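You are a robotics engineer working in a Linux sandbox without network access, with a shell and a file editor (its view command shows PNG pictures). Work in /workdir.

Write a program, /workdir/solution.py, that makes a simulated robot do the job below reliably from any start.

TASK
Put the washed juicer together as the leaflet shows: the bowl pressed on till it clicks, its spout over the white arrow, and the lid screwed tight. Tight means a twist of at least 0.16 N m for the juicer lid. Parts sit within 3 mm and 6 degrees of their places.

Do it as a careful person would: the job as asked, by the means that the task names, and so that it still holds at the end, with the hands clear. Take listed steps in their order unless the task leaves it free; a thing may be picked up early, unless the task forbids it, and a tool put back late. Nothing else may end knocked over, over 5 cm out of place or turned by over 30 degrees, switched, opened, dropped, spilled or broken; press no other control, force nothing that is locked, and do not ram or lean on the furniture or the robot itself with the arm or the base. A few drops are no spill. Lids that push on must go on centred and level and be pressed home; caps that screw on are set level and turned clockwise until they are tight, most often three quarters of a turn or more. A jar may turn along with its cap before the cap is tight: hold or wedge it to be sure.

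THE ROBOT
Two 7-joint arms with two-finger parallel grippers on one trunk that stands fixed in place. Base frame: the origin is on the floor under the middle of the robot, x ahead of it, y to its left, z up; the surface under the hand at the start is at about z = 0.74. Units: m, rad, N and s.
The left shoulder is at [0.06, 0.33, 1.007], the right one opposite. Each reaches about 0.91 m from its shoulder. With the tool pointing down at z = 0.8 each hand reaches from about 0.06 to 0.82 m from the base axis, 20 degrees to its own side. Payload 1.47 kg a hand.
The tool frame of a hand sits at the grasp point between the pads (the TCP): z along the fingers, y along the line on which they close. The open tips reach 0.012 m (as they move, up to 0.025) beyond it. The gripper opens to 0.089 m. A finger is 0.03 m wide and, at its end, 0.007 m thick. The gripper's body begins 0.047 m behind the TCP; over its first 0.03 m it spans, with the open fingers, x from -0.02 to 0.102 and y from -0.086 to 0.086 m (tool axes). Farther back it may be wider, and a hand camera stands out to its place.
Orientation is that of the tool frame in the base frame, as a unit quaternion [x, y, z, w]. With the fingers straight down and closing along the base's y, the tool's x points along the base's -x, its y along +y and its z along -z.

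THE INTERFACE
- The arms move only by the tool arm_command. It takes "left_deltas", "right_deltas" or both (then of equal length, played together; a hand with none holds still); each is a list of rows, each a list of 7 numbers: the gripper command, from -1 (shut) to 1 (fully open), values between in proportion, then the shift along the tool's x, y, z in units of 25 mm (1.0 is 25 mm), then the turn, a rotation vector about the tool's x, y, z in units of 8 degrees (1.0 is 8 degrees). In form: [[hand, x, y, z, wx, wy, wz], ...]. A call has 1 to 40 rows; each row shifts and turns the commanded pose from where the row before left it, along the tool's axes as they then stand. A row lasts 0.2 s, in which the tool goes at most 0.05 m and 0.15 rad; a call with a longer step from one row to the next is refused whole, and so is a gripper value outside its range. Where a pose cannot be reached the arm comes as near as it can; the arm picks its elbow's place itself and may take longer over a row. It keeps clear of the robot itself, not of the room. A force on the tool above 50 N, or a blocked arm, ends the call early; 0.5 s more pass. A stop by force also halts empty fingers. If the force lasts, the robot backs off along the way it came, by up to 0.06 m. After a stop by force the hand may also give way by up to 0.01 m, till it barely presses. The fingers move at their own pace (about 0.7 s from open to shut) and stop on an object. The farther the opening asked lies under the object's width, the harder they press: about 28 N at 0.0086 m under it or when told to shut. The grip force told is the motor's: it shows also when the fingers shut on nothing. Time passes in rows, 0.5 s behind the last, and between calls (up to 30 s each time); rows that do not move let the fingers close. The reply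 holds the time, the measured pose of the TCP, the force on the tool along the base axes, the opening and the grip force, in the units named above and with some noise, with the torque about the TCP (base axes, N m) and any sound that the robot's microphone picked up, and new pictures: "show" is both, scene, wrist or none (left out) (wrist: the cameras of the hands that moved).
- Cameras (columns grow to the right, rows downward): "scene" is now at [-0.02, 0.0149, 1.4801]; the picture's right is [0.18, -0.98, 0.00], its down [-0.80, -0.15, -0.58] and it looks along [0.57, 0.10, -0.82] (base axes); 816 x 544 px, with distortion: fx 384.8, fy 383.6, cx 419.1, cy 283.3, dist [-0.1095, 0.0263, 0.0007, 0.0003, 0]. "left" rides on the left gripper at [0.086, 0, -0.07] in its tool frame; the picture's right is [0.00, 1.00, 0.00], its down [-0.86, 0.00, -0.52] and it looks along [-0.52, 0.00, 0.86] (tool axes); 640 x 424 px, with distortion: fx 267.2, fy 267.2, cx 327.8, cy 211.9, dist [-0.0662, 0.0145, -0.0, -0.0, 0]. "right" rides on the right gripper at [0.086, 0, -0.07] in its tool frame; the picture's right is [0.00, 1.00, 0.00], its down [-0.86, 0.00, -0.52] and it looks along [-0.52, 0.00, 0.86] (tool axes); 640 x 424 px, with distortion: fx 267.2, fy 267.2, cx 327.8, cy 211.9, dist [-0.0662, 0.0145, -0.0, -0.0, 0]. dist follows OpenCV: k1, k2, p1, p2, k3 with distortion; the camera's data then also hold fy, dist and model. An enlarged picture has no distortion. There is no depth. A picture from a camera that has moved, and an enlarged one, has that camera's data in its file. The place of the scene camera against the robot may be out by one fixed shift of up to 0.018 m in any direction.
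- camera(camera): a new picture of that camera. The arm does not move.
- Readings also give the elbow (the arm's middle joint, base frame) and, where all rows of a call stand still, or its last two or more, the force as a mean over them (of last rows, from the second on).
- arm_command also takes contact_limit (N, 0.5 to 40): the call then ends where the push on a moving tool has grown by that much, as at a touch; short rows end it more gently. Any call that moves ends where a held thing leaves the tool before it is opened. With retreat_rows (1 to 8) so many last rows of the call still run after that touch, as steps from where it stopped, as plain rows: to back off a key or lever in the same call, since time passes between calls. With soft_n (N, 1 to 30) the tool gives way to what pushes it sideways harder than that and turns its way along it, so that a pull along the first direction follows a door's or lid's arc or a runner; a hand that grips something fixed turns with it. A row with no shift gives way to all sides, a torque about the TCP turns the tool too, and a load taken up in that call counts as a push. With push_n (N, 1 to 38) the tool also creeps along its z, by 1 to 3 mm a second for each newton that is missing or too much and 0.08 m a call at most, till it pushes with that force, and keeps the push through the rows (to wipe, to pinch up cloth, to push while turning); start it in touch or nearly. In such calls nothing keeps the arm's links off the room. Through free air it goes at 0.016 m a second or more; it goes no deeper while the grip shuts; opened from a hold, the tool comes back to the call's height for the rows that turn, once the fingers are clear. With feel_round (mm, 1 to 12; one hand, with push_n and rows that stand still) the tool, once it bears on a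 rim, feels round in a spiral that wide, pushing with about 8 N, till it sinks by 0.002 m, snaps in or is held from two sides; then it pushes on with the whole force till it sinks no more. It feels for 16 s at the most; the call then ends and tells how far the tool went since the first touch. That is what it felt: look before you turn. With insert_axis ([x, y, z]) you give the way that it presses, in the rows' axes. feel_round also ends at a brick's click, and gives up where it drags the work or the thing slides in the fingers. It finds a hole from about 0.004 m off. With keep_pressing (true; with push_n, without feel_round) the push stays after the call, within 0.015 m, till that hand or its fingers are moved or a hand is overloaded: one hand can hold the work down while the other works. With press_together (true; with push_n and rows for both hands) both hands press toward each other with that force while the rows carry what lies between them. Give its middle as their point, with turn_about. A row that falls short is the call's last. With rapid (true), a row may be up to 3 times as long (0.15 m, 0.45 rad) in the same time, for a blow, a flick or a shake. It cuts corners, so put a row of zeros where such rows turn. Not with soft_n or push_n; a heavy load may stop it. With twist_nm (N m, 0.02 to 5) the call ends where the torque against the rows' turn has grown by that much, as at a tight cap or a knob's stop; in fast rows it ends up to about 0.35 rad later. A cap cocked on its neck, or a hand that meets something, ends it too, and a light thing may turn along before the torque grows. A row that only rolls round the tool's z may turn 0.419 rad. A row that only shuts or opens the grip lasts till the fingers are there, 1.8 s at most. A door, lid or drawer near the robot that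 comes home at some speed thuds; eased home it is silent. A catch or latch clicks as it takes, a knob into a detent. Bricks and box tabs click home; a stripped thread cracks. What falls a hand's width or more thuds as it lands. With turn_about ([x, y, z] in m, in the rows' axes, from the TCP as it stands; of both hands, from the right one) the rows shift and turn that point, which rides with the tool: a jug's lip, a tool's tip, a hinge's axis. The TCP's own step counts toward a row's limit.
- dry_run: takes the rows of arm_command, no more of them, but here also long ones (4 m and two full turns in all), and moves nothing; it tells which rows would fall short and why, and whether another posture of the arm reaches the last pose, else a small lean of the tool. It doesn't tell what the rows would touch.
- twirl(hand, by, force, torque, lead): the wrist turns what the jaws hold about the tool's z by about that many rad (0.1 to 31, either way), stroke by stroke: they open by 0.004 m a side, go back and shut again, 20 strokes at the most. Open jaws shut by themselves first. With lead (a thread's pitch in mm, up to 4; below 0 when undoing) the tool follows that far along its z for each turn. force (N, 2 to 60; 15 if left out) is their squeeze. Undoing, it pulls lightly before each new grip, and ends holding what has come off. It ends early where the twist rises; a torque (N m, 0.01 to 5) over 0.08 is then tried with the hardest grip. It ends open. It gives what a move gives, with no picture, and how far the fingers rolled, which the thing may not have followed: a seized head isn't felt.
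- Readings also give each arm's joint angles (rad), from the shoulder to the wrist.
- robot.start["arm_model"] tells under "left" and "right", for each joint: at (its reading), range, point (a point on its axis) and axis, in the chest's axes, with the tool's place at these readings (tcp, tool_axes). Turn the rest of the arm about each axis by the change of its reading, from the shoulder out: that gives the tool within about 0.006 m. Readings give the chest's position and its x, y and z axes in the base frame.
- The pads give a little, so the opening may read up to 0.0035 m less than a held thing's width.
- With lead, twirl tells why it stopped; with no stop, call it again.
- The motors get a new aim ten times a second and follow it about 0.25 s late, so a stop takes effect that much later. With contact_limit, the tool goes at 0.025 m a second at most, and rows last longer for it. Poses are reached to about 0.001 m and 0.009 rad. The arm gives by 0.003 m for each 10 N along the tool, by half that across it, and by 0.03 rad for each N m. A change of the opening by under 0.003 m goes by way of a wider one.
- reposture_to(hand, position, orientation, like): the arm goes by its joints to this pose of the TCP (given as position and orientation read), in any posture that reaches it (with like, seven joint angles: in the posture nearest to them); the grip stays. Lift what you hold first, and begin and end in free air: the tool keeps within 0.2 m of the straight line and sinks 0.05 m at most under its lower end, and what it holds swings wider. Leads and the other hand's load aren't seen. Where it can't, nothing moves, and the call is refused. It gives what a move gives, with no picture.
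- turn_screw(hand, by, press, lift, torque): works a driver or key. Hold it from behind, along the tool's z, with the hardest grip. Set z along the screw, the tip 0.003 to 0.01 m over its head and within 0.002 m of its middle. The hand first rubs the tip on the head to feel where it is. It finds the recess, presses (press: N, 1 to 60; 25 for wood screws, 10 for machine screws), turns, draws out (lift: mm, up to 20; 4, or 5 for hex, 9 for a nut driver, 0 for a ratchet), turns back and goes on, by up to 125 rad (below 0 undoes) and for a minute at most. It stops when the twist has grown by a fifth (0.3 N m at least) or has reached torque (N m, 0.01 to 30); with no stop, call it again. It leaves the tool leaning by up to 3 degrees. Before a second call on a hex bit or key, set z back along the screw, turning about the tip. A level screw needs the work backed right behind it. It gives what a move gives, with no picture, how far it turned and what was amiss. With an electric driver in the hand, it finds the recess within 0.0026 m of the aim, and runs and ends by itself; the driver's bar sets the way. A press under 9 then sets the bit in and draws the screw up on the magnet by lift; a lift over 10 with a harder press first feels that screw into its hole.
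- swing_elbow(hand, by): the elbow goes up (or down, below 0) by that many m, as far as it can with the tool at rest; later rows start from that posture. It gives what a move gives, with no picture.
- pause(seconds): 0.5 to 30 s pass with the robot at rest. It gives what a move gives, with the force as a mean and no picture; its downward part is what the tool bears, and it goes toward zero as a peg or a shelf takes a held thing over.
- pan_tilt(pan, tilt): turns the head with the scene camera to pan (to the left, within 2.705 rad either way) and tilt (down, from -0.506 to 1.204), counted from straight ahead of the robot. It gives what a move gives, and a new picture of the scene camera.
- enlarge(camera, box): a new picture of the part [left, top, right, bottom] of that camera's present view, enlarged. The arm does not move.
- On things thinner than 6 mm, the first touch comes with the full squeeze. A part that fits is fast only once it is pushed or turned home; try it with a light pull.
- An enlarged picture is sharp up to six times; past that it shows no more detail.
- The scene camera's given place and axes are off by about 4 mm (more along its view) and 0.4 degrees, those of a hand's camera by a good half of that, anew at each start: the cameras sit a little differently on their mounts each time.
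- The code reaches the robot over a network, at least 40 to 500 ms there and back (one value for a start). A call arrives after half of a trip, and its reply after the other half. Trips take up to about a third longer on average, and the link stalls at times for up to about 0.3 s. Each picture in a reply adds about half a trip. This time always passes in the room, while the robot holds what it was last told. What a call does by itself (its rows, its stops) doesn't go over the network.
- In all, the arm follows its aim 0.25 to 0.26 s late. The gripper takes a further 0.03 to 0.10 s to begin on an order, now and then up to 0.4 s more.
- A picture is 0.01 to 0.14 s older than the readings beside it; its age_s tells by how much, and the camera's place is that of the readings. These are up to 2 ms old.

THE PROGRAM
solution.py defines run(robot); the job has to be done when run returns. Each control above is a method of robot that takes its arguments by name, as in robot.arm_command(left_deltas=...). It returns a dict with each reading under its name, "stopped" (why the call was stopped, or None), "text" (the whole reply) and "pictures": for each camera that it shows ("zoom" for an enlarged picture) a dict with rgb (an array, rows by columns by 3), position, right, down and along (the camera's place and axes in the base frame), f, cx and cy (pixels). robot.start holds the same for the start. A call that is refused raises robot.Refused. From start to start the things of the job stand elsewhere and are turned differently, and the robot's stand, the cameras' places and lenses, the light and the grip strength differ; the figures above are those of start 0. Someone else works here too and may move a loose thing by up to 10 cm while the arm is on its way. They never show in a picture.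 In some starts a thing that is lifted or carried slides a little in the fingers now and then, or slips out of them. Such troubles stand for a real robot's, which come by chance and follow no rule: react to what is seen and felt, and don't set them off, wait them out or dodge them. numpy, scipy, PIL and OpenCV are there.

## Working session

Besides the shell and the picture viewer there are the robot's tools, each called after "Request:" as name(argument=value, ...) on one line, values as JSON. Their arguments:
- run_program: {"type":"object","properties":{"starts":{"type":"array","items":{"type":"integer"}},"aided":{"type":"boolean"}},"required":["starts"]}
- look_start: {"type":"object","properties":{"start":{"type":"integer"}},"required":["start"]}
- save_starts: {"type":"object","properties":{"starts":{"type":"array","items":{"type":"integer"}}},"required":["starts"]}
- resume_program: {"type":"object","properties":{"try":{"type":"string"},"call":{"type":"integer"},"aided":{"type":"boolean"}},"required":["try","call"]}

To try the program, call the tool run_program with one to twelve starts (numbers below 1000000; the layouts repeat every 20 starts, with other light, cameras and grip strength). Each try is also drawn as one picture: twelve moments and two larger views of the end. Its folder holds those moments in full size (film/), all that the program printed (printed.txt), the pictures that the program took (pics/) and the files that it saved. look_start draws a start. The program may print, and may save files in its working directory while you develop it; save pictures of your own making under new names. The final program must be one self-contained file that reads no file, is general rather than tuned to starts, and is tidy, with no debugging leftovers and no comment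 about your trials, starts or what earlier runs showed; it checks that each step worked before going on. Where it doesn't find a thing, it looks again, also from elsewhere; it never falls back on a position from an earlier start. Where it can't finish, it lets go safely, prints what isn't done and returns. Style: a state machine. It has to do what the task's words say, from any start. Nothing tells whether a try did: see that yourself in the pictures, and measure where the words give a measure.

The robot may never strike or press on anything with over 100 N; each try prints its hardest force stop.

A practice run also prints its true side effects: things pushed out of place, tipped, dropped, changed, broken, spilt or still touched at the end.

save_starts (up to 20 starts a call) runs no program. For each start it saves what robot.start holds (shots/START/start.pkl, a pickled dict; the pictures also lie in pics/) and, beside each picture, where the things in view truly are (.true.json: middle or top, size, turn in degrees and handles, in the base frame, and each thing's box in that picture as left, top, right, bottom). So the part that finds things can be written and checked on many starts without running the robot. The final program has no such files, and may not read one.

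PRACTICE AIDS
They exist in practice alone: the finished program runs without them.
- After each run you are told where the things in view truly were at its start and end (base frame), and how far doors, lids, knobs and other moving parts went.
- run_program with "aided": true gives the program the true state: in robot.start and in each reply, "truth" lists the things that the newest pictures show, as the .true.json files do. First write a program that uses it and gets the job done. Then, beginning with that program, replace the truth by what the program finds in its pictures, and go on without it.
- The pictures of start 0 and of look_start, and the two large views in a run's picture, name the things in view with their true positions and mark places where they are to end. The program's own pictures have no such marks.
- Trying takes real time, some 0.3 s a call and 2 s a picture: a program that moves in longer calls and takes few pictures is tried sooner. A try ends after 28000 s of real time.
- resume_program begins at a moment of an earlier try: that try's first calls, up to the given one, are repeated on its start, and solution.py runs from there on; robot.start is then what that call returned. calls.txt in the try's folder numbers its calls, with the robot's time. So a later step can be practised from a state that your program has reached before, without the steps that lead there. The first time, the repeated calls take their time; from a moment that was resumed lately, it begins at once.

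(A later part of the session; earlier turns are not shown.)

```bash
cd /workdir; cat src/shapes.py src/c_finding.py
```

```text
MOTOR = Shape(([(0, 0), (61.5, 0), (62.7, 5), (61.4, 30), (58, 62), (55.4, 78), (52.3, 85), (24, 85), (23.6, 91),
                (22, 93), (6, 93), (5.7, 124), (0, 125)], '-rrrrrrkkkgg-'))
BOWL = Shape(([(48, 0), (52.5, 5.5), (53, 64), (50, 64), (49.5, 13), (24, 13)], '-cc-c-'),
             ([(9, 13), (13, 13), (13, 18.5), (9, 18.5)], '-kk-'))
SIEVE = Shape(([(14, 0), (30.3, 0), (32.4, 7.3), (44.6, 45.7), (45.2, 50), (49, 50), (49, 63), (45.5, 63), (41, 45.7),
                (28.9, 7.4), (28.2, 3.2), (13.8, 3)], 'oogooooogooo'))
AUGER = Shape(([(0, 0), (19.5, 0), (22.7, 5), (28, 30), (26.5, 34), (19, 43), (8, 47), (8, 64), (6, 66), (0, 66)],
               'kkkkkkkkk-'))
LID = Shape(([(55, 0), (57.8, 0), (57.7, 23.4), (54.2, 27.5), (26, 30.5), (22.4, 34.5), (22.5, 85), (20.5, 85),
              (20, 22), (55, 18)], 'rrrrrrrrrr'))
PUSHER = Shape(([(0, 0), (16, 0), (17.8, 2), (18, 50), (24, 50), (24, 63), (21, 66), (0, 66)], 'wwwwwww-'))
BOWL_SEAT = 0.085# ---------------------------------------------------------------- finding things

PLAN_CELL = 4 * MM
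PLAN = np.stack(np.meshgrid(np.arange(0.2, 1.1, PLAN_CELL), np.arange(-0.7, 0.7, PLAN_CELL), [TABLE],
                            indexing='ij'), -1)[:, :, 0]


def overhead(view, image, height=0.0):
    """The image as it falls on the plan of the table, or on a plane that high above it."""
    return lookup(np.float32(image), view.project(PLAN + height * UP))


def uncovered(view, things):
    free = view.open.copy()
    for shape, X in things:
        outline = cv2.convexHull(view.project(place(X, shape.cage)).astype(np.float32))
        cv2.fillConvexPoly(free, np.round(outline).astype(np.int32), 0)
    return free


def blobs(view, shape, colour, others, area, count=7):
    """Places in the area where a patch of that colour and of the shape's size stands out."""
    seen = overhead(view, view.colours[colour] * uncovered(view, others), shape.height / 2)
    size = shape.radius / PLAN_CELL
    strength = blurred(seen, 0.6 * size) - blurred(seen, 1.5 * size)
    peaks = (strength >= cv2.dilate(strength, np.ones((7, 7), np.uint8))) & (strength > 0.02) & area
    return PLAN[peaks][np.argsort(-strength[peaks])[:count]]


def best_of(matches):
    return max(matches, key=lambda match: match.score, default=Match(np.eye(4)))


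def find_standing(view, shape, spots, others):
    twists = freedoms((12 * MM, 12 * MM, 2 * MM))
    return best_of(fit(view, shape, shape.resting(spot), twists, others) for spot in spots)


def find_fallen(view, shape, spots, others):
    twists = freedoms((10 * MM, 10 * MM, 0), (0, 0, 15 * DEG))
    guesses = [shape.resting(spot, lean, toward) for spot in spots for lean in shape.rest_tilts()[1:]
               for toward in np.arange(0, 360, 360 if lean == math.pi else 30) * DEG]
    rough = sorted((fit(view, shape, X, twists, others, 2, False) for X in guesses), key=lambda m: -m.score)
    return best_of(follow_up(view, shape, match.X, others, 3 * MM) for match in rough[:6])


def find_on_top(view, shape, stack, motor, seat):
    """Looks for a thing that has come to lie in or on the stack."""
    guesses = [pose(motor[:3, 3] + height * UP) for height in (seat, seat + 8 * MM, seat + 18 * MM)]
    for lean in (20, 45, 70, 95):
        for toward in np.arange(0, 360, 45) * DEG:
            X = shape.resting(motor[:3, 3], lean * DEG, toward)
            while stack.distance(place(inverse(motor) @ X, shape.cage)).min() < MM or X[2, 3] < TABLE + seat:
                X = moved(X, 4 * MM * UP)
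            guesses.append(X)
    others = [(stack, motor)]
    rough = sorted((fit(view, shape, X, tumbling(X, 8 * MM, 6 * MM, 9 * DEG), others, 3, False) for X in guesses),
                   key=lambda m: -m.score)
    return best_of(follow_up(view, shape, X, others, 3 * MM) for X in guesses[:3] + [m.X for m in rough[:5]])


def tumbling(X, sideways, upward, lean):
    return np.vstack([freedoms((sideways, sideways, upward)), freedoms(turns=(lean, lean, 0), axes=X[:3, :3])])


def follow_up(view, shape, X, others, doubt):
    """Fits a thing that should be within about that far of X."""
    if tilt(X) < 3 * DEG and X[2, 3] < TABLE + 8 * MM:
        X = pose([*X[:2, 3], TABLE], turn(righting(X)) @ X[:3, :3])
        return fit(view, shape, X, freedoms((doubt, doubt, 0.5 * MM)), others)
    return fit(view, shape, X, tumbling(X, doubt, 2 * MM, 4 * DEG), others)


def follow_in_hand(view, shape, X, T, by_wall, doubt=1.0):
    """Fits a thing that the hand at T holds. It can slide between the pads and turn about them; held by its wall,
    it can sag as well."""
    give, sag, gain = (1.2 * MM, 3 * DEG, 1.0) if by_wall else (0.4 * MM, 2 * DEG, 1.1)
    twists = doubt * freedoms((2 * MM, give, 2 * MM), (sag, 3 * DEG, 0), T[:3, :3])
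    twists[:, :3] += np.cross(twists[:, 3:], place(X, shape.middle) - place(T, PAD * UP))
    before, after = judged(view, shape, X), fit(view, shape, X, twists)
    return after if after.edges > gain * before.edges else before


def on_motor(*corners):
    return np.array([np.interp(z, (30, 62, 78), (61.4, 58, 55.4)) * level(y / 58) + z * UP for y, z in corners]) * MM


def tube(*rings):
    return np.array([(x + r * math.sin(a) * math.sin(dip * DEG), r * math.cos(a), z + r * math.sin(a) * math.cos(dip * DEG))
                     for x, z, r, dip in rings for a in np.arange(0, 360, 30) * DEG]) * MM


ARROW = [on_motor((0, 77), (-11, 61), (11, 61)), on_motor((-4, 61), (4, 61), (4, 50), (-4, 50))]
NOZZLES = [tube((52, 23.5, 8, 0), (77, 21.5, 8, 7), (91, 11, 8, 44)),
           np.array([(x, y, z) for x in (-9, 9) for y in (53.5, 75) for z in (18, 34.5)]) * MM]


def turn_to_marks(view, image, X, marks, angles):
    """The turn of X about its axis that lays the convex marks on patches that stand out in the image,
    and the share of their outlines that is seen there."""
    scores, spins = np.zeros(len(angles)), np.array([rz(angle).T for angle in angles])
    for mark in marks:
        outlines = []
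        for corners in view.project(place(X, mark @ spins)).astype(np.float32):
            corners = cv2.convexHull(corners)[:, 0] @ [1, 1j]
            corners = np.r_[corners, corners[0]]
            along = np.r_[0, np.cumsum(abs(np.diff(corners)))]
            outlines.append(np.interp(np.arange(48) / 48 * along[-1], along, corners))
        outlines = np.array(outlines)
        uv = np.dstack([outlines.real, outlines.imag])
        out = 2 * unit(np.roll(uv, -1, 1) - np.roll(uv, 1, 1))[..., ::-1] * [1, -1]
        contrast = np.clip(lookup(image, uv - out) - lookup(image, uv + out), -0.5, 1)
        scores += (contrast * lookup(view.open, uv - out) * lookup(view.open, uv + out)).mean(1) / len(marks)
    best = np.argmax(scores)
    offsets = wrap(angles - angles[best])
    weights = np.maximum(scores - 0.6 * scores[best], 0) * (abs(offsets) < 6 * DEG)
    return angles[best] + offsets @ weights / (weights.sum() + 1e-9), float(scores[best])


def arrow_turn(view, X):
    toward = azimuth(place(inverse(X), view.T[:3, 3]))
    return turn_to_marks(view, 1.5 * view.colours[WHITE], X, ARROW, toward + np.arange(-70, 70, 0.5) * DEG)


def spout_turn(view, X, within=math.pi):
    return turn_to_marks(view, -4 * view.light, X, NOZZLES, np.arange(-within, within, DEG))


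def calibrate(views, X):
    """From one hand camera's views of the motor: its true mount, the motor's pose, and the worst view's score."""
    matches = [fit(view, MOTOR, X, freedoms((12 * MM, 12 * MM, 3 * MM)), rounds=4) for view in views]
    spread = np.array([2.5 * MM] * 3 + [0.003] * 3 + [0.05] * 2 + [0.2 * MM])
    guess = np.zeros(9)
    for width in (None, None, 2, 1.5, 1.5, 1.2):
        normal, right = np.diag(spread ** -2), -guess * spread ** -2
        correction, motor = pose(guess[:3], turn(guess[3:6])), moved(X, guess[6:])
        for view, match in zip(views, matches):
            view.T = view.given @ correction
            outline = Outline(view, MOTOR, motor)
            if width and outline.usable:
                A, b = outline.pull(np.eye(6) * MM, width)
                A, b = A / MM / 3, b / 3
            else:
                A = np.eye(3, 6) / (0.5 * MM)
                b = A[:, :3] @ (place(view.T @ inverse(view.given) @ match.X, MOTOR.middle) - outline.pivot)
            shift, spin = A[:, :3], A[:, 3:] + np.cross(outline.pivot - view.T[:3, 3], A[:, :3])
            J = np.c_[-shift @ view.T[:3, :3], -spin @ view.T[:3, :3], shift]
            normal, right = normal + J.T @ J, right + J.T @ b
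        guess = guess + np.linalg.solve(normal, right)
    return correction, motor, min(judged(view, MOTOR, motor).edges for view in views)
```

```bash
cd /workdir; cat src/d_arms.py src/e_planning.py
```

```text
# ---------------------------------------------------------------- the arms

class Trouble(Exception):
    """A step did not work as it should."""


class Arm:
    REACH, ROLL = 0.6487, 2.7
    HOME = [-0.78, -0.2, 0.0, 2.0, 0.0, 1.36, 0.0]

    def __init__(self, robot, side, sounds):
        sign = 1 if side == 'left' else -1
        self.robot, self.side, self.sounds = robot, side, sounds
        self.shoulder = np.array([0.06, sign * 0.33, 1.007])
        self.rest = pose((0.36, sign * 0.62, 1.06), rz(math.pi + sign * 0.77) @ DOWN)
        self.command, self.holding, self.parked, self.correction = 1.0, None, False, None
        self.note(robot.start)
        self.mount = inverse(self.T) @ camera_pose(robot.start['pictures'][side])

    def note(self, reply):
        self.T = pose(reply[f'{self.side}_position'], Rotation.from_quat(reply[f'{self.side}_orientation']).as_matrix())
        self.aim, self.width = self.T, reply[f'{self.side}_grip_width']
        self.force, self.torque = (np.array(reply[f'{self.side}_{name}']) for name in ('force', 'wrist_torque'))
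        for line in reply['text'].splitlines():
            if line.startswith('heard'):
                self.sounds += re.findall('snap|pop', line)

    # The next four methods take one pose or an array of poses.

    def wrist(self, T):
        z = T[..., :3, 2]
        flange = T[..., :3, 3] - 0.247 * z
        inward = self.shoulder - flange
        return flange + 0.076 * unit(inward - (inward * z).sum(-1, keepdims=True) * z)

    def spare(self, T):
        """How much reach is left."""
        return self.REACH - np.linalg.norm(self.wrist(T) - self.shoulder, axis=-1)

    def bearing(self, T):
        out = T[..., :3, 3] - 0.247 * T[..., :3, 2] - self.shoulder
        return np.arctan2(out[..., 1], out[..., 0])

    def roll(self, T):
        """How far the last joint is turned from its middle."""
        return wrap(heading(T) - self.bearing(T) - math.pi)

    def within_reach(self, T):
        for _ in range(20):
            if self.spare(T) > 5.5 * MM:
                break
            T = moved(T, (self.spare(T) - 6 * MM) * level(self.bearing(T)))
        return T

    def route(self, A, B, height):
        """Poses from A up to that height, across and down to B, turning the way round that the last joint allows."""
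        height = max(height, min(A[2, 3], B[2, 3]))
        corners = [A, *(moved(T, max(0, height - T[2, 3]) * UP) for T in (A, B)), B]
        path = []
        for U, V in zip(corners, corners[1:]):
            shift, swing = V[:3, 3] - U[:3, 3], self.roll(V) + self.bearing(V) - self.roll(U) - self.bearing(U)
            first, last = (rz(-heading(T)) @ T[:3, :3] for T in (U, V))
            lean = turn_vector(last @ first.T)
            steps = math.ceil(max(np.linalg.norm(shift) / 0.03, (abs(swing) + np.linalg.norm(lean)) / 0.14) - 1e-6)
            path += [self.within_reach(pose(U[:3, 3] + t * shift, rz(heading(U) + t * swing) @ turn(t * lean) @ first))
                     for t in np.linspace(0, 1, steps + 1)[1:]]
        return path or [B]

    def rows_along(self, path, stride, swing):
        rows = []
        for A, B in zip([self.aim, *path], path):
            step = inverse(A) @ B
            shift, spin = step[:3, 3], turn_vector(step[:3, :3])
            count = max(1, math.ceil(max(np.linalg.norm(shift) / stride, np.linalg.norm(spin) / swing)))
            rows += [[*turn(-spin * i / count) @ shift / count / 0.025, *spin / count / (8 * DEG)] for i in range(count)]
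        return rows

    def deltas(self, rows):
        return {f'{self.side}_deltas': [[self.command, *map(float, row)] for row in rows]}

    def can_follow(self, path):
        every = math.ceil(len(path) / 39)
        rows = self.rows_along(path[::-every][::-1], math.inf, math.inf)
        try:
            return 'fall short' not in self.robot.dry_run(**self.deltas(rows))['text']
        except self.robot.Refused:
            return False

    def play(self, rows, **options):
        """Plays the rows. Returns whether the touch or twist asked for in the options ended them."""
        self.parked = False
        for first in range(0, len(rows), 40):
            reply = self.robot.arm_command(**self.deltas(rows[first:first + 40]), **options)
            self.note(reply)
            stopped = reply['stopped'] or ''
            if self.holding and ('left the tool' in stopped or self.width < 0.4 * self.holding):
                self.holding = None
                raise Trouble('the part slipped out of the fingers')
            if stopped and 'asked' not in stopped and 'feel_round' not in options:
                raise Trouble(stopped)
            if stopped:
                return True
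        return False

    def travel(self, path, stride, swing, **options):
        """Plays the path. Rows count from the commanded pose, round which the measured one scatters."""
        stopped = self.play(self.rows_along(path, stride, swing), **options)
        if not stopped and apart(self.T, path[-1]) < 2.5 * MM:
            self.aim = moved(self.T, 0.7 * (path[-1] - self.T)[:3, 3])
        return stopped

    def follow(self, path, stride=0.045):
        self.travel(path, stride, 0.145)
        if apart(self.T, path[-1]) > 0.02 or self.T[:3, 0] @ path[-1][:3, 0] < math.cos(8 * DEG):
            raise Trouble('the arm fell short')

    def feel(self, T, force):
        """Goes slowly to the pose; returns whether something touched was in the way."""
        return self.travel([T], 4 * MM, 0.04, contact_limit=force)

    def twist(self, angle, step, about, still=0, **options):
        """Turns about the vertical through that point. A soft tool finds a centre close by on its own."""
        axis, count = self.T[2, :3], max(1, math.ceil(abs(angle) / step))
        centre = place(inverse(self.T), [*about[:2], self.T[2, 3]])
        if 'soft_n' not in options or np.linalg.norm(centre) > 3 * MM:
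            options['turn_about'] = centre.tolist()
        if 'push_n' in options:
            options['insert_axis'] = (-axis).tolist()
        return self.play([[0, 0, 0, *axis * angle / count / (8 * DEG)]] * count + [[0] * 6] * still, **options)

    def press(self, force, rows, **options):
        self.play([[0] * 6] * rows, push_n=force, insert_axis=(-self.T[2, :3]).tolist(), **options)

    def room_to_turn(self, sign, about, roll):
        """How far it can turn that way about the vertical through the point, the last joint staying within roll."""
        for angle in np.arange(0, 2 * math.pi, 2 * DEG):
            T = turned(self.T, sign * (angle + 2 * DEG) * UP, about)
            if self.spare(T) < 3 * MM or sign * self.roll(T) > roll:
                return angle
        return 0.0

    def set_opening(self, width):
        """The fingers go to this opening during the next rows."""
        self.command = float(np.clip(width / 0.0445 - 1, -1, 1))

    def move_fingers(self, width, **options):
        self.holding = None
        self.set_opening(width)
        self.play([[0] * 6] * (3 if options else 1), **options)

    def park(self):
        if self.parked:
            return
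        if self.T[2, 3] < 1.0 or self.T[0, 3] > 0.45 or tilt(self.T) < 175 * DEG:
            self.travel(self.route(self.T, self.rest, self.rest[2, 3]), 0.045, 0.145)
        self.note(self.robot.reposture_to(hand=self.side, position=self.rest[:3, 3].tolist(), like=self.HOME,
                                          orientation=Rotation.from_matrix(self.rest[:3, :3]).as_quat().tolist()))
        self.parked = True

    def look(self):
        picture = self.robot.camera(camera=self.side)['pictures'][self.side]
        self.T = camera_pose(picture) @ inverse(self.mount)
        correction = np.eye(4) if self.correction is None else self.correction
        return View(picture, correction, gripper_covers(self.T, self.width))

    def spheres(self, T, width):
        """Centres and radii of spheres that hold the hand and the forearm, for an array of poses."""
        half, tip = width / 2, tip_reach(width)
        hand = [(0.086, 0, -0.07, 0.028), (0.06, 0, -0.105, 0.018), (0, 0, -0.15, 0.045), (0, 0, -0.19, 0.05),
                (0, 0, -0.24, 0.055)]
        for s in (-1, 1):
            hand += [(0, s * 0.025, -0.075, 0.03), (0, s * 0.015, -0.11, 0.04), (0, s * (0.05 + half / 2), -0.07, 0.016),
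                     (0, s * (half + 0.026), -0.045, 0.018), (0, s * (half + 0.014), -0.02, 0.017)]
            hand += [(x, s * (half + out), z, r) for x in (-0.01, 0.01)
                     for out, z, r in ((0.004, tip - 0.005, 0.005), (0.007, tip - 0.022, 0.008))]
        hand, wrist = np.array(hand), self.wrist(T)[..., None, :]
        forearm = wrist + np.arange(0, 0.4, 0.12)[:, None] * (self.shoulder + 0.1 * UP - wrist)
        return np.concatenate([place(T, hand[:, :3]), forearm], -2), np.r_[hand[:, 3], [0.06] * forearm.shape[-2]]


# ---------------------------------------------------------------- the parts, and plans to move them

@dataclass(frozen=True)
class Grip:
    """A way to hold a part: across its axis, or by its wall at that radius. The tips reach down to lowest."""
    lowest: float
    width: float
    opening: float
    leans: tuple
    radius: float = 0.0

    def poses(self):
        """Each lean of the tool against the part's axis, with the tool's pose in the part's frame."""
        for lean in sorted({sign * degrees * DEG for degrees in self.leans for sign in (-1, 1)}):
            R = turn([0, lean, 0]) @ DOWN
            height = self.lowest + 9 * MM * max(math.cos(lean), 0) + 15 * MM * abs(math.sin(lean))
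            for y in sorted({-self.radius, self.radius}):
                yield lean, pose(np.array([0, y, height]) - PAD * R[:, 2], R)


@dataclass(eq=False)
class Part:
    name: str
    shape: Shape
    colour: str
    edges: float                # the share of its outline that a clear picture shows
    seat: float = 0.0           # its foot's height over the table once it is in place
    slack: float = 0.0          # how much higher it may stand before it is pressed or turned home
    steepest: float = 0.0       # the largest lean of the tool with which it can be put in
    rocks: float = 0.0          # the tilt from which it safely rocks back upright
    grips: tuple = ()           # the first one serves to put it in
    X: np.ndarray = None
    tried: tuple = ()           # the tool's poses in the grasps tried so far

    def shown(self, match, share=0.6):
        return match.edges > share * self.edges and match.colour > 0.15


def juicer_parts():
    """The loose parts in the leaflet's order."""
    steep = (45, 60, 75, 90)
    return [
        Part('bowl', BOWL, CLEAR, 0.35, BOWL_SEAT, 8 * MM, 20 * DEG, 30 * DEG,
             (Grip(0.043, 0.005, 0.034, (0, 10, 20), 0.051), Grip(0.049, 0.005, 0.034, (30, *steep), 0.051))),
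        Part('sieve', SIEVE, ORANGE, 0.55, 0.099, 3 * MM, 15 * DEG, 20 * DEG,
             (Grip(0.053, 0.007, 0.03, (0, 8, 15), 0.046), Grip(0.05, 0.007, 0.03, (25, 35, 45, 55, 70), 0.046),
              Grip(0.0, 0.068, 0.089, (105, 120, 135, 150)))),
        Part('auger', AUGER, BLACK, 0.4, 0.1045, 24 * MM, 30 * DEG, 15 * DEG,
             (Grip(0.049, 0.016, 0.045, (0, 10, 20, 30, *steep)), Grip(0.016, 0.054, 0.08, (60, 75, 90, 105)))),
        Part('lid', LID, RED, 0.55, 0.14, 8.5 * MM, 20 * DEG, 30 * DEG,
             (Grip(0.046, 0.045, 0.072, (0, 7, 14, 20, 30, *steep)),)),
        Part('pusher', PUSHER, WHITE, 0.5, 0.1745, 8 * MM, 30 * DEG, 8 * DEG,
             (Grip(0.051, 0.048, 0.074, (0, 10, 20, 30, *steep)), Grip(0.015, 0.036, 0.07, (90, 105, 120, 135, 150))))]


@dataclass
class Plan:
    cost: float
    arm: Arm
    grip: Grip
    grasp: np.ndarray           # the tool's pose in the part's frame
    goal: np.ndarray            # the part's pose at the end
    seating: bool


SPINS = np.array([pose(R=rz(angle)) for angle in np.arange(0, 360, 15) * DEG])
NOZZLE = Shape(([(0, 0), (12, 0), (12, 42), (0, 42)], 'kkk-'))
NOZZLE_POSES = [pose((0.052, 0, 0.019), turn([0, 90 * DEG, 0])), pose((0, 0.036, 0.026), turn([-90 * DEG, 0, 0]))]


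class Table:
    """What a view from the head shows of the table: the leaflet that stands on it, clutter, and free places."""

    def __init__(self, view, motor, things, earlier):
        def cleaned(cells):
            return cv2.morphologyEx(np.uint8(cells), cv2.MORPH_OPEN, np.ones((3, 3), np.uint8)) > 0

        def distance_from(cells):
            return cv2.distanceTransform(np.uint8(~cells), cv2.DIST_L2, 5) * PLAN_CELL

        x, green, shown = PLAN[..., 0], overhead(view, view.table) > 0.5, overhead(view, view.open) > 0.5
        bare = cleaned(green & (overhead(view, view.light) > -0.7))
        hidden = distance_from(shown & (overhead(view, uncovered(view, things)) < 0.5)) < 0.01
        behind = abs(PLAN[0, :, 1] - motor[1, 3]) < 0.12
        foot = float(np.percentile((x * bare).max(0)[behind], 60)) - 6 * MM
        self.leaflet = max(foot, earlier.leaflet if earlier else motor[0, 3] + 2 * MOTOR.radius)
        self.front = earlier.front if earlier else min(X[0, 3] for _, X in things)
        self.clutter = distance_from(cleaned((distance_from(~shown) > 0.01) & ~hidden & ~green & (x > self.front)))
        self.free = distance_from(~(bare | hidden) | (x > self.leaflet)) * (x > self.front)

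    def gap(self, centres, radii, things):
        """The least distance of the spheres from the things and from the leaflet, which leans back."""
        x, z = centres[..., 0], centres[..., 2] - TABLE
        gap = np.maximum(0.93 * (self.leaflet + 0.4 * z - x), z - 0.27)
        return np.minimum((gap - radii).min(-1), gap_to(centres, radii, things))

    def clutter_gap(self, centres, radii):
        cells = np.clip(np.round((centres - PLAN[0, 0])[..., :2] / PLAN_CELL), 0, np.array(PLAN.shape[:2]) - 1).astype(int)
        above = np.maximum(centres[..., 2] - TABLE - 0.045, 0)
        return (np.hypot(self.clutter[cells[..., 0], cells[..., 1]], above) - radii).min(-1)

    def places(self, radius, near, things):
        """Well spread places for a thing of that radius that are clear of the others, the nearest first."""
        chosen, free = [], PLAN[self.free > radius + 0.012]
        free = free[gap_to(free[:, None] + np.outer([0.01, 0.04], UP), radius, things) > 0.02]
        for spot in free[np.argsort(np.linalg.norm(free - near, axis=1))]:
            if len(chosen) < 14 and all(np.linalg.norm(spot - other) > 0.05 for other in chosen):
                chosen.append(spot)
        return chosen


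def gap_to(centres, radii, things):
    gaps = [(shape.distance(place(inverse(X), centres)) - radii).min(-1) for shape, X in things]
    return np.min(gaps + [np.ones(centres.shape[:-2])], 0)


def backed(T, back, up=0.0):
    """The poses drawn back along the tool and raised."""
    T = T.copy()
    T[..., :3, 3] += up * UP - back * T[..., :3, 2]
    return T


class Planner:
    """Chooses the hand and the grasp for one part, and where to take it."""

    def __init__(self, table, part, things, stack):
        self.table, self.part, self.things, self.stack = table, part, things, stack
        self.top = max(place(X, shape.cage)[:, 2].max() for shape, X in things + stack)

    def strain(self, arm, T, width, rise, keep_off, close_by):
        """What speaks against each of the poses T: infinite where the hand can't go there and rise from there."""
        centres, radii = arm.spheres(T, width)
        spare, roll = np.minimum(arm.spare(T), arm.spare(backed(T, 0, rise))), abs(arm.roll(T))
        gap, lean = self.table.gap(centres, radii, keep_off), np.arccos(np.clip(-T[..., 2, 2], -1, 1))
        inward = (T[..., :2, 2] * unit(arm.shoulder[:2] - T[..., :2, 3])).sum(-1).clip(0)
        possible = ((spare > 6 * MM) & (roll < arm.ROLL) & (gap > 3 * MM) & (gap_to(centres, radii, close_by) > MM)
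                    & ((centres[..., 2] - radii).min(-1) > TABLE + 1.5 * MM) & (abs(T[..., 2, 1]) < 0.35) & (lean < 1.4))
        cost = (30 * (0.04 - spare).clip(0) + 60 * (0.03 - gap).clip(0) + 0.1 * roll + (roll - 2.2).clip(0)
                + 40 * (0.015 - self.table.clutter_gap(centres, radii)).clip(0) + 0.7 * lean + lean ** 4 + 3 * inward ** 2)
        return np.where(possible, cost, np.inf)

    def picks(self, arms):
        """For each hand and grip: the grasps all round the part, and their costs."""
        part, own = self.part, [(self.part.shape, self.part.X)]
        spins = pose(R=rz(azimuth(part.X[2, :3]))) @ SPINS
        aloft = place(part.X, part.shape.cage)[:, 2].min() > TABLE + 0.04
        keep_off, close_by = (self.things, own + self.stack) if aloft else (self.things + self.stack, own)
        for arm in arms:
            for grip in part.grips:
                for lean, G in grip.poses():
                    T = part.X @ spins @ G
                    cost = np.maximum(self.strain(arm, T, grip.opening, 0.03, keep_off, close_by),
                                      self.strain(arm, backed(T, 0.035), grip.opening, 0, keep_off, close_by))
                    for other in part.tried:
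                        cost += 3 * ((T[:, :3, 2] @ other[:3, 2] > 0.9) & (T[:, :3, 0] @ other[:3, 0] > 0.9)
                                     & (np.linalg.norm(T[:, :3, 3] - other[:3, 3], axis=1) < 0.03))
                    if np.isfinite(cost).any():
                        yield arm, grip, lean, G, spins, cost

    def to_seat(self, arms, seat):
        rise = self.stack[0][0].height - self.part.seat + 0.015
        for arm, grip, lean, G, spins, pick in self.picks(arms):
            if grip is self.part.grips[0] and abs(lean) < self.part.steepest + DEG:
                put = self.strain(arm, seat @ spins @ G, grip.width + 0.014, rise, self.things, [])
                i, j = [np.argmin(pick + put)] * 2 if self.part.shape is BOWL else (np.argmin(pick), np.argmin(put))
                cost = pick[i] + put[j] + 10 * abs(lean) * (self.part.shape is LID)
                yield Plan(cost, arm, grip, spins[i] @ G, seat @ spins[j] @ inverse(spins[i]), True)

    def to_table(self, arms):
        spots = self.spots()
        for arm, grip, _, G, spins, pick in self.picks(arms):
            for plan in self.set_downs(arm, grip, spins[np.argmin(pick)] @ G, spots):
                plan.cost += pick.min()
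                yield plan

    def spots(self):
        radius = self.part.shape.radius + 0.035 * (self.part.shape is BOWL)
        return self.table.places(radius, self.part.X[:3, 3], self.things + self.stack)

    def set_downs(self, arm, grip, grasp, spots):
        """Ways to leave the held part on the table: upright if that can be, else ready to be stood up next."""
        shape, (_, motor) = self.part.shape, self.stack[0]
        square = pose(R=rz(-heading(grasp)))
        sign = 1 if (square @ grasp)[0, 2] > 0 else -1
        tilts = [(0, 0), (self.part.rocks, 1.5)]
        tilts += [(t, 10 + 3 * t) for t in shape.rest_tilts()[1:] if t < tilt(self.part.X) + 10 * DEG]
        for angle, cost in tilts if spots else ():
            at = np.array([pose(spot * [1, 1, 0]) for spot in spots])[:, None]
            goals = (at @ SPINS @ shape.resting(np.zeros(3), sign * angle) @ square).reshape(-1, 4, 4)
            costs = (self.strain(arm, goals @ grasp, grip.opening, 0.04, self.things + self.stack, [])
                     + 4 * np.linalg.norm(goals[:, :2, 3] - (motor[:2, 3] + arm.shoulder[:2] * [0, 1] - [0.2, 0]) * [1, 0.5], axis=1)
                     + 2 * np.linalg.norm(goals[:, :2, 3] - self.part.X[:2, 3], axis=1)
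                     + 2 * (angle > self.part.rocks) * (goals[:, :2, 2] * unit(goals[:, :2, 3] - arm.shoulder[:2])).sum(1))
            yield Plan(cost + costs.min(), arm, grip, grasp, goals[np.argmin(costs)], False)

    def free_path(self, arm, A, B, width):
        """A way for the empty hand that keeps off everything, or None."""
        things = self.things + self.stack + [(self.part.shape, self.part.X)] * (self.part.X is not None)
        ends = self.table.gap(*arm.spheres(np.array([A, B]), width), things).min()
        for height in (TABLE + 0.15, self.top + 0.06, self.top + 0.1):
            path = arm.route(A, B, height)
            if self.table.gap(*arm.spheres(np.array(path), width), things).min() > min(0.02, ends - 3 * MM):
                return path
        return None

    def carry_path(self, arm, A, B, grasp, width):
        """A way over everything for the hand with the part, or None. Under an overhang it first draws aside."""
        load = place(inverse(grasp), self.part.shape.cage)
        hang = max((T[2, 3] - place(T, load)[:, 2].min()) for T in (A, B))

        def gaps(poses):
            poses, things = np.array(poses), self.things + self.stack
            return np.minimum(self.table.gap(*arm.spheres(poses, width), things),
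                              self.table.gap(place(poses, load), 0, things))

        away = unit((place(A, load).mean(0) - self.stack[0][1][:3, 3]) * [1, 1, 0])
        for first in (A, moved(A, 0.01 * UP + 0.045 * away)):
            for clear in (0.015, 0.04):
                path = [first] + arm.route(first, B, self.top + clear + hang)
                if gaps(path).min() > min(5 * MM, gaps([A, B]).min() - 3 * MM):
                    return path
        return None

    def workable(self, plan):
        """Whether the ways to the part and on to its goal are free, and the arm can follow them."""
        arm, pick, put = plan.arm, self.part.X @ plan.grasp, plan.goal @ plan.grasp
        there = self.free_path(arm, arm.T, hover(arm, pick), plan.grip.opening)
        onward = self.carry_path(arm, pick, self.above_goal(plan), plan.grasp, plan.grip.width)
        return bool(there and onward) and arm.can_follow(there + [backed(pick, 0.04), pick] + onward + [put])

    def above_goal(self, plan):
        rise = self.stack[0][0].height - self.part.seat + 0.015 if plan.seating else 0.03
        return backed(plan.goal @ plan.grasp, 0, rise)


def hover(arm, pick):
    return arm.within_reach(backed(pick, 0.04, 0.06))


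def cheapest(plans, count):
    return sorted((plan for plan in plans if math.isfinite(plan.cost)), key=lambda plan: plan.cost)[:count]
```

```bash
cd /workdir; sed -n 1,270p src/f_states.py
```

```text
# ---------------------------------------------------------------- the state machine

class Assembly:
    """Each state is a method that returns the next state; any Trouble leads to recover."""

    HEAD_TILT = 0.9
    WORKSPACE = np.array([(x, y, TABLE + z) for x in (0.33, 0.9) for y in (-0.4, 0.45) for z in (0, 0.06)])
    MAX_ROUNDS = 10
    TIGHT = 0.28

    def __init__(self, robot):
        self.robot = robot
        self.sounds = []
        self.arms = [Arm(robot, side, self.sounds) for side in ('left', 'right')]
        self.todo = juicer_parts()
        self.base = Part('motor', MOTOR, RED, 0.55)
        self.nozzles, self.faults = [], []
        self.head_shift = np.zeros(3)
        self.table = self.plan = self.scene = None
        self.arrow_known = False
        self.rounds = self.misses = self.lid_turn = 0

    def run(self):
        state = self.survey
        while state:
            try:
                state = state()
            except (Trouble, self.robot.Refused) as trouble:
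                print(f'{state.__name__}: {trouble}')
                self.rounds += 1
                state = self.report if self.rounds > self.MAX_ROUNDS + 4 else self.recover

    # ------------------------------------------------------------ what is known

    @property
    def part(self):
        return self.todo[0]

    @property
    def axis(self):
        return self.base.X[:3, 3]

    @property
    def bowl_caught(self):
        """The bowl's catch snaps as it takes, and pops as it lets go."""
        return self.sounds[-1:] == ['snap']

    def things(self, without=None):
        return [(p.shape, p.X) for p in (self.base, *self.todo) if p is not without and p.X is not None]

    def planner(self):
        stack = [(self.base.shape, self.base.X)] + [(NOZZLE, self.base.X @ X) for X in self.nozzles]
        return Planner(self.table, self.part, [(p.shape, p.X) for p in self.todo[1:] if p.X is not None], stack)

    def height_over_seat(self):
        return (self.arm.T @ inverse(self.plan.grasp))[2, 3] - TABLE - self.part.seat

    def use(self, arm):
        for other in self.arms:
            if other is not arm:
                other.park()
        self.arm = arm

    # ------------------------------------------------------------ looking

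    def turn_head(self, pan):
        self.scene = View(self.robot.pan_tilt(pan=pan, tilt=self.HEAD_TILT)['pictures']['scene'])
        self.scene.T = moved(self.scene.T, self.head_shift)
        return self.scene

    def enlarged(self, points):
        uv = np.clip(self.scene.project(points), 0, self.scene.size)
        box = [int(edge) for edge in (*uv.min(0), *uv.max(0))]
        view = View(self.robot.enlarge(camera='scene', box=box)['pictures']['zoom'])
        view.T = moved(view.T, self.head_shift)
        return view

    def locate(self, view, part, doubt, fallen=False):
        """Finds the part in the view, first where it was, then standing elsewhere, then, if asked, fallen over."""
        others, shape = self.things(part), part.shape
        matches = [] if part.X is None else [follow_up(view, shape, part.X, others, doubt)]
        if not part.shown(best_of(matches), 0.8):
            area = PLAN[..., 0] < (self.table.leaflet if self.table else self.WORKSPACE[:, 0].max())
            spots = blobs(view, shape, part.colour, others, area)
            matches.append(find_standing(view, shape, spots, others))
            if fallen and not part.shown(best_of(matches), 0.9):
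                matches.append(find_fallen(view, shape, spots[:4], others))
                matches.append(find_on_top(view, shape, self.base.shape, self.base.X, part.seat))
        for match in sorted(filter(part.shown, matches), key=lambda match: -match.score):
            X = match.X if part.X is None else swung_onto(part.X, match.X)
            angle, seen = spout_turn(view, X) if shape is BOWL else (0.0, 1.0)
            if seen > 0.3:
                part.X = X @ pose(R=rz(angle))
                return True
        return False

    def watch(self, doubt):
        """Looks at the part from the hand till it is seen at rest. Returns how far it is from where it was."""
        part, first, unseen = self.part, self.part.X, 0
        for _ in range(6):
            before = part.X
            if not self.locate(self.arm.look(), part, doubt, fallen=tilt(first) > 10 * DEG):
                unseen += 1
                if unseen == 2:
                    break
            elif displacement(part.shape, before, part.X) < 1.5 * doubt:
                return displacement(part.shape, first, part.X)
        raise Trouble(f'the {part.name} is not where it was')

    def look_in_hand(self):
        """Measures anew how the part sits in the fingers."""
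        part, arm = self.part, self.arm
        view = arm.look()
        X, by_wall = arm.T @ inverse(self.plan.grasp), self.plan.grip.radius > 0
        match = follow_in_hand(view, part.shape, X, arm.T, by_wall)
        if not part.shown(match, 0.85) or displacement(part.shape, X, match.X) > 4 * MM:
            wide = follow_in_hand(view, part.shape, X, arm.T, by_wall, 3)
            match = best_of(follow_in_hand(view, part.shape, Y, arm.T, by_wall) for Y in (match.X, wide.X))
        if not part.shown(match, 0.55):
            raise Trouble(f'the {part.name} has shifted in the fingers')
        X = match.X
        if part.shape is BOWL and self.plan.seating:
            angle, seen = spout_turn(view, X, 20 * DEG)
            X = X @ pose(R=rz(angle * (seen > 0.25)))
        self.plan.grasp = inverse(X) @ arm.T
        return view, X

    # ------------------------------------------------------------ states: finding things

    def survey(self):
        for arm in (self.arm, *self.arms):
            arm.park()
        if not self.todo or self.rounds > self.MAX_ROUNDS:
            return self.report
        self.turn_head(0.0)
        view, before = self.enlarged(self.WORKSPACE), self.base.X
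        if not self.locate(view, self.base, 5 * MM):
            if not any(self.locate(self.turn_head(pan), self.base, 5 * MM) for pan in (0.4, -0.4)):
                raise Trouble('the motor is not to be seen')
        if before is not None and apart(before, self.base.X) < 8 * MM:
            self.base.X = before
        elif self.base.shape is MOTOR:
            self.arrow_known = False
        for part in sorted(self.todo, key=lambda p: -p.shape.radius):
            self.locate(view, part, 5 * MM, fallen=part is self.part and self.rounds >= 1)
        if not self.arrow_known:
            return self.read_arrow
        if any(arm.correction is None for arm in self.arms):
            return self.calibrate_hands
        self.table = Table(view, self.base.X, self.things(), self.table)
        return self.search if self.part.X is None else self.choose

    def read_arrow(self):
        view = self.enlarged(place(self.base.X, 1.2 * MOTOR.cage - 0.01 * UP))
        match = fit(view, MOTOR, self.base.X, freedoms((2 * MM, 2 * MM, 15 * MM), axes=view.T[:3, :3]), rounds=4)
        angle, seen = arrow_turn(view, match.X)
        if self.base.shown(match):
            self.head_shift = self.head_shift + (TABLE - match.X[2, 3]) * UP
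            self.base.X = pose([*match.X[:2, 3], TABLE], match.X[:3, :3])
            if seen > 0.3:
                self.base.X, self.arrow_known = self.base.X @ pose(R=rz(angle)), True
        return self.calibrate_hands

    def calibrate_hands(self):
        """Each hand camera looks at the motor from three sides, which shows how it sits on its mount."""
        for arm in self.arms:
            if arm.correction is not None and self.arrow_known:
                continue
            self.use(arm)
            views = []
            for roll, back in ((-2.2, 0.0), (0.0, 0.05), (2.2, 0.0)):
                arm.follow(arm.route(arm.T, viewpoint(arm, self.axis + BOWL_SEAT * UP, 0.105 + back, roll, back), 0.95))
                views.append(arm.look())
            correction, X, seen = calibrate(views, self.base.X)
            if seen < 0.8 * self.base.edges:
                raise Trouble('the motor has moved')
            if arm is self.arms[0] and arm.correction is None:
                self.head_shift = self.head_shift + X[:3, 3] - self.axis
            arm.correction, self.base.X = correction, X
            angle, seen = max((arrow_turn(view, X) for view in views), key=lambda found: found[1])
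            if seen > 0.3 and not self.arrow_known:
                self.base.X, self.arrow_known = X @ pose(R=rz(angle)), True
        if not self.arrow_known:
            raise Trouble('the arrow is not to be seen')
        return self.survey

    def search(self):
        """Looks for the part to both sides with the head, then round the juicer with the hands."""
        for pan in (0.0, 0.35, -0.35):
            self.turn_head(pan)
            if self.locate(self.enlarged(self.WORKSPACE @ rz(pan).T), self.part, 5 * MM, fallen=True):
                return self.choose
        for arm in self.arms:
            self.use(arm)
            side = np.sign(arm.shoulder[1])
            for ahead, aside, roll in ((0.06, 0.15, 2.0), (0.06, 0.15, -2.0), (-0.12, 0.15, 0.0), (0.0, 0.3, 0.0)):
                T = viewpoint(arm, self.axis + [ahead, side * aside, 0], 0.27, side * roll)
                path = self.planner().free_path(arm, arm.T, T, arm.width)
                if path:
                    arm.follow(path)
                    if self.locate(arm.look(), self.part, 5 * MM, fallen=True):
                        return self.choose
        self.rounds += self.MAX_ROUNDS // 2
        raise Trouble(f'the {self.part.name} is not to be seen')

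    # ------------------------------------------------------------ states: fetching a part

    def choose(self):
        planner, seat = self.planner(), moved(self.base.X, self.part.seat * UP)
        for plans in (planner.to_seat(self.arms, seat), planner.to_table(self.arms)):
            for plan in cheapest(plans, 15):
                if planner.workable(plan):
                    self.plan, self.misses = plan, 0
                    self.part.tried += (self.part.X @ plan.grasp,)
                    self.use(plan.arm)
                    return self.approach
        self.rounds += 2
        raise Trouble(f'no way to take hold of the {self.part.name}')

    def approach(self):
        arm, plan = self.arm, self.plan
        path = self.planner().free_path(arm, arm.T, hover(arm, self.part.X @ plan.grasp), plan.grip.opening)
        if not path:
            raise Trouble('the way to the part is not free')
        arm.set_opening(plan.grip.opening)
        arm.follow(path)
        return self.plan_anew() if self.watch(8 * MM) > 12 * MM else self.close_in

    def close_in(self):
        arm, part, grasp = self.arm, self.part, self.plan.grasp
        for _ in range(4):
            if arm.feel(arm.within_reach(backed(part.X @ grasp, 0.04)), 5):
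                raise Trouble('the hand touched something')
            shift = self.watch(3 * MM)
            if shift < 12 * MM:
                arm.follow([arm.within_reach(backed(part.X @ grasp, 0.035))])
                touched = arm.feel(part.X @ grasp, 4)
                shift = self.watch(3 * MM)
                off = place(inverse(part.X @ grasp), arm.T[:3, 3])
                if shift < 4 * MM and np.linalg.norm(off) < 6 * MM:
                    return self.take_hold
                arm.follow([arm.within_reach(backed(arm.T, 0.04))], 0.015)
                if touched and shift < 4 * MM:
                    raise Trouble('the fingers touched something')
            if shift > 12 * MM:
                return self.plan_anew()
        raise Trouble(f'the {part.name} does not stay in place')

    def plan_anew(self):
        self.arm.follow([self.arm.within_reach(backed(self.arm.T, 0, max(0.0, TABLE + 0.16 - self.arm.T[2, 3])))])
        self.rounds += 0.25
        return self.survey if self.rounds > self.MAX_ROUNDS else self.choose

    def take_hold(self):
        arm, part, plan = self.arm, self.part, self.plan
        arm.move_fingers(0)
        if not 0.5 * plan.grip.width < arm.width < plan.grip.width + 9 * MM or arm.width < plan.grip.width - 9 * MM:
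            raise Trouble(f'the fingers did not close on the {part.name}')
        match = follow_up(arm.look(), part.shape, part.X, self.things(part), 2 * MM)
        part.X = match.X if part.shown(match, 0.7) else part.X
        plan.grasp, arm.holding = inverse(part.X) @ arm.T, plan.grip.width
        if arm.feel(backed(arm.T, 0, 8 * MM), 8):
            if plan.seating and abs(self.height_over_seat()) < part.slack + 4 * MM:
                return self.fasten
            raise Trouble(f'the {part.name} is stuck')
        return self.carry

    def carry(self):
        arm, plan, planner = self.arm, self.plan, self.planner()
```

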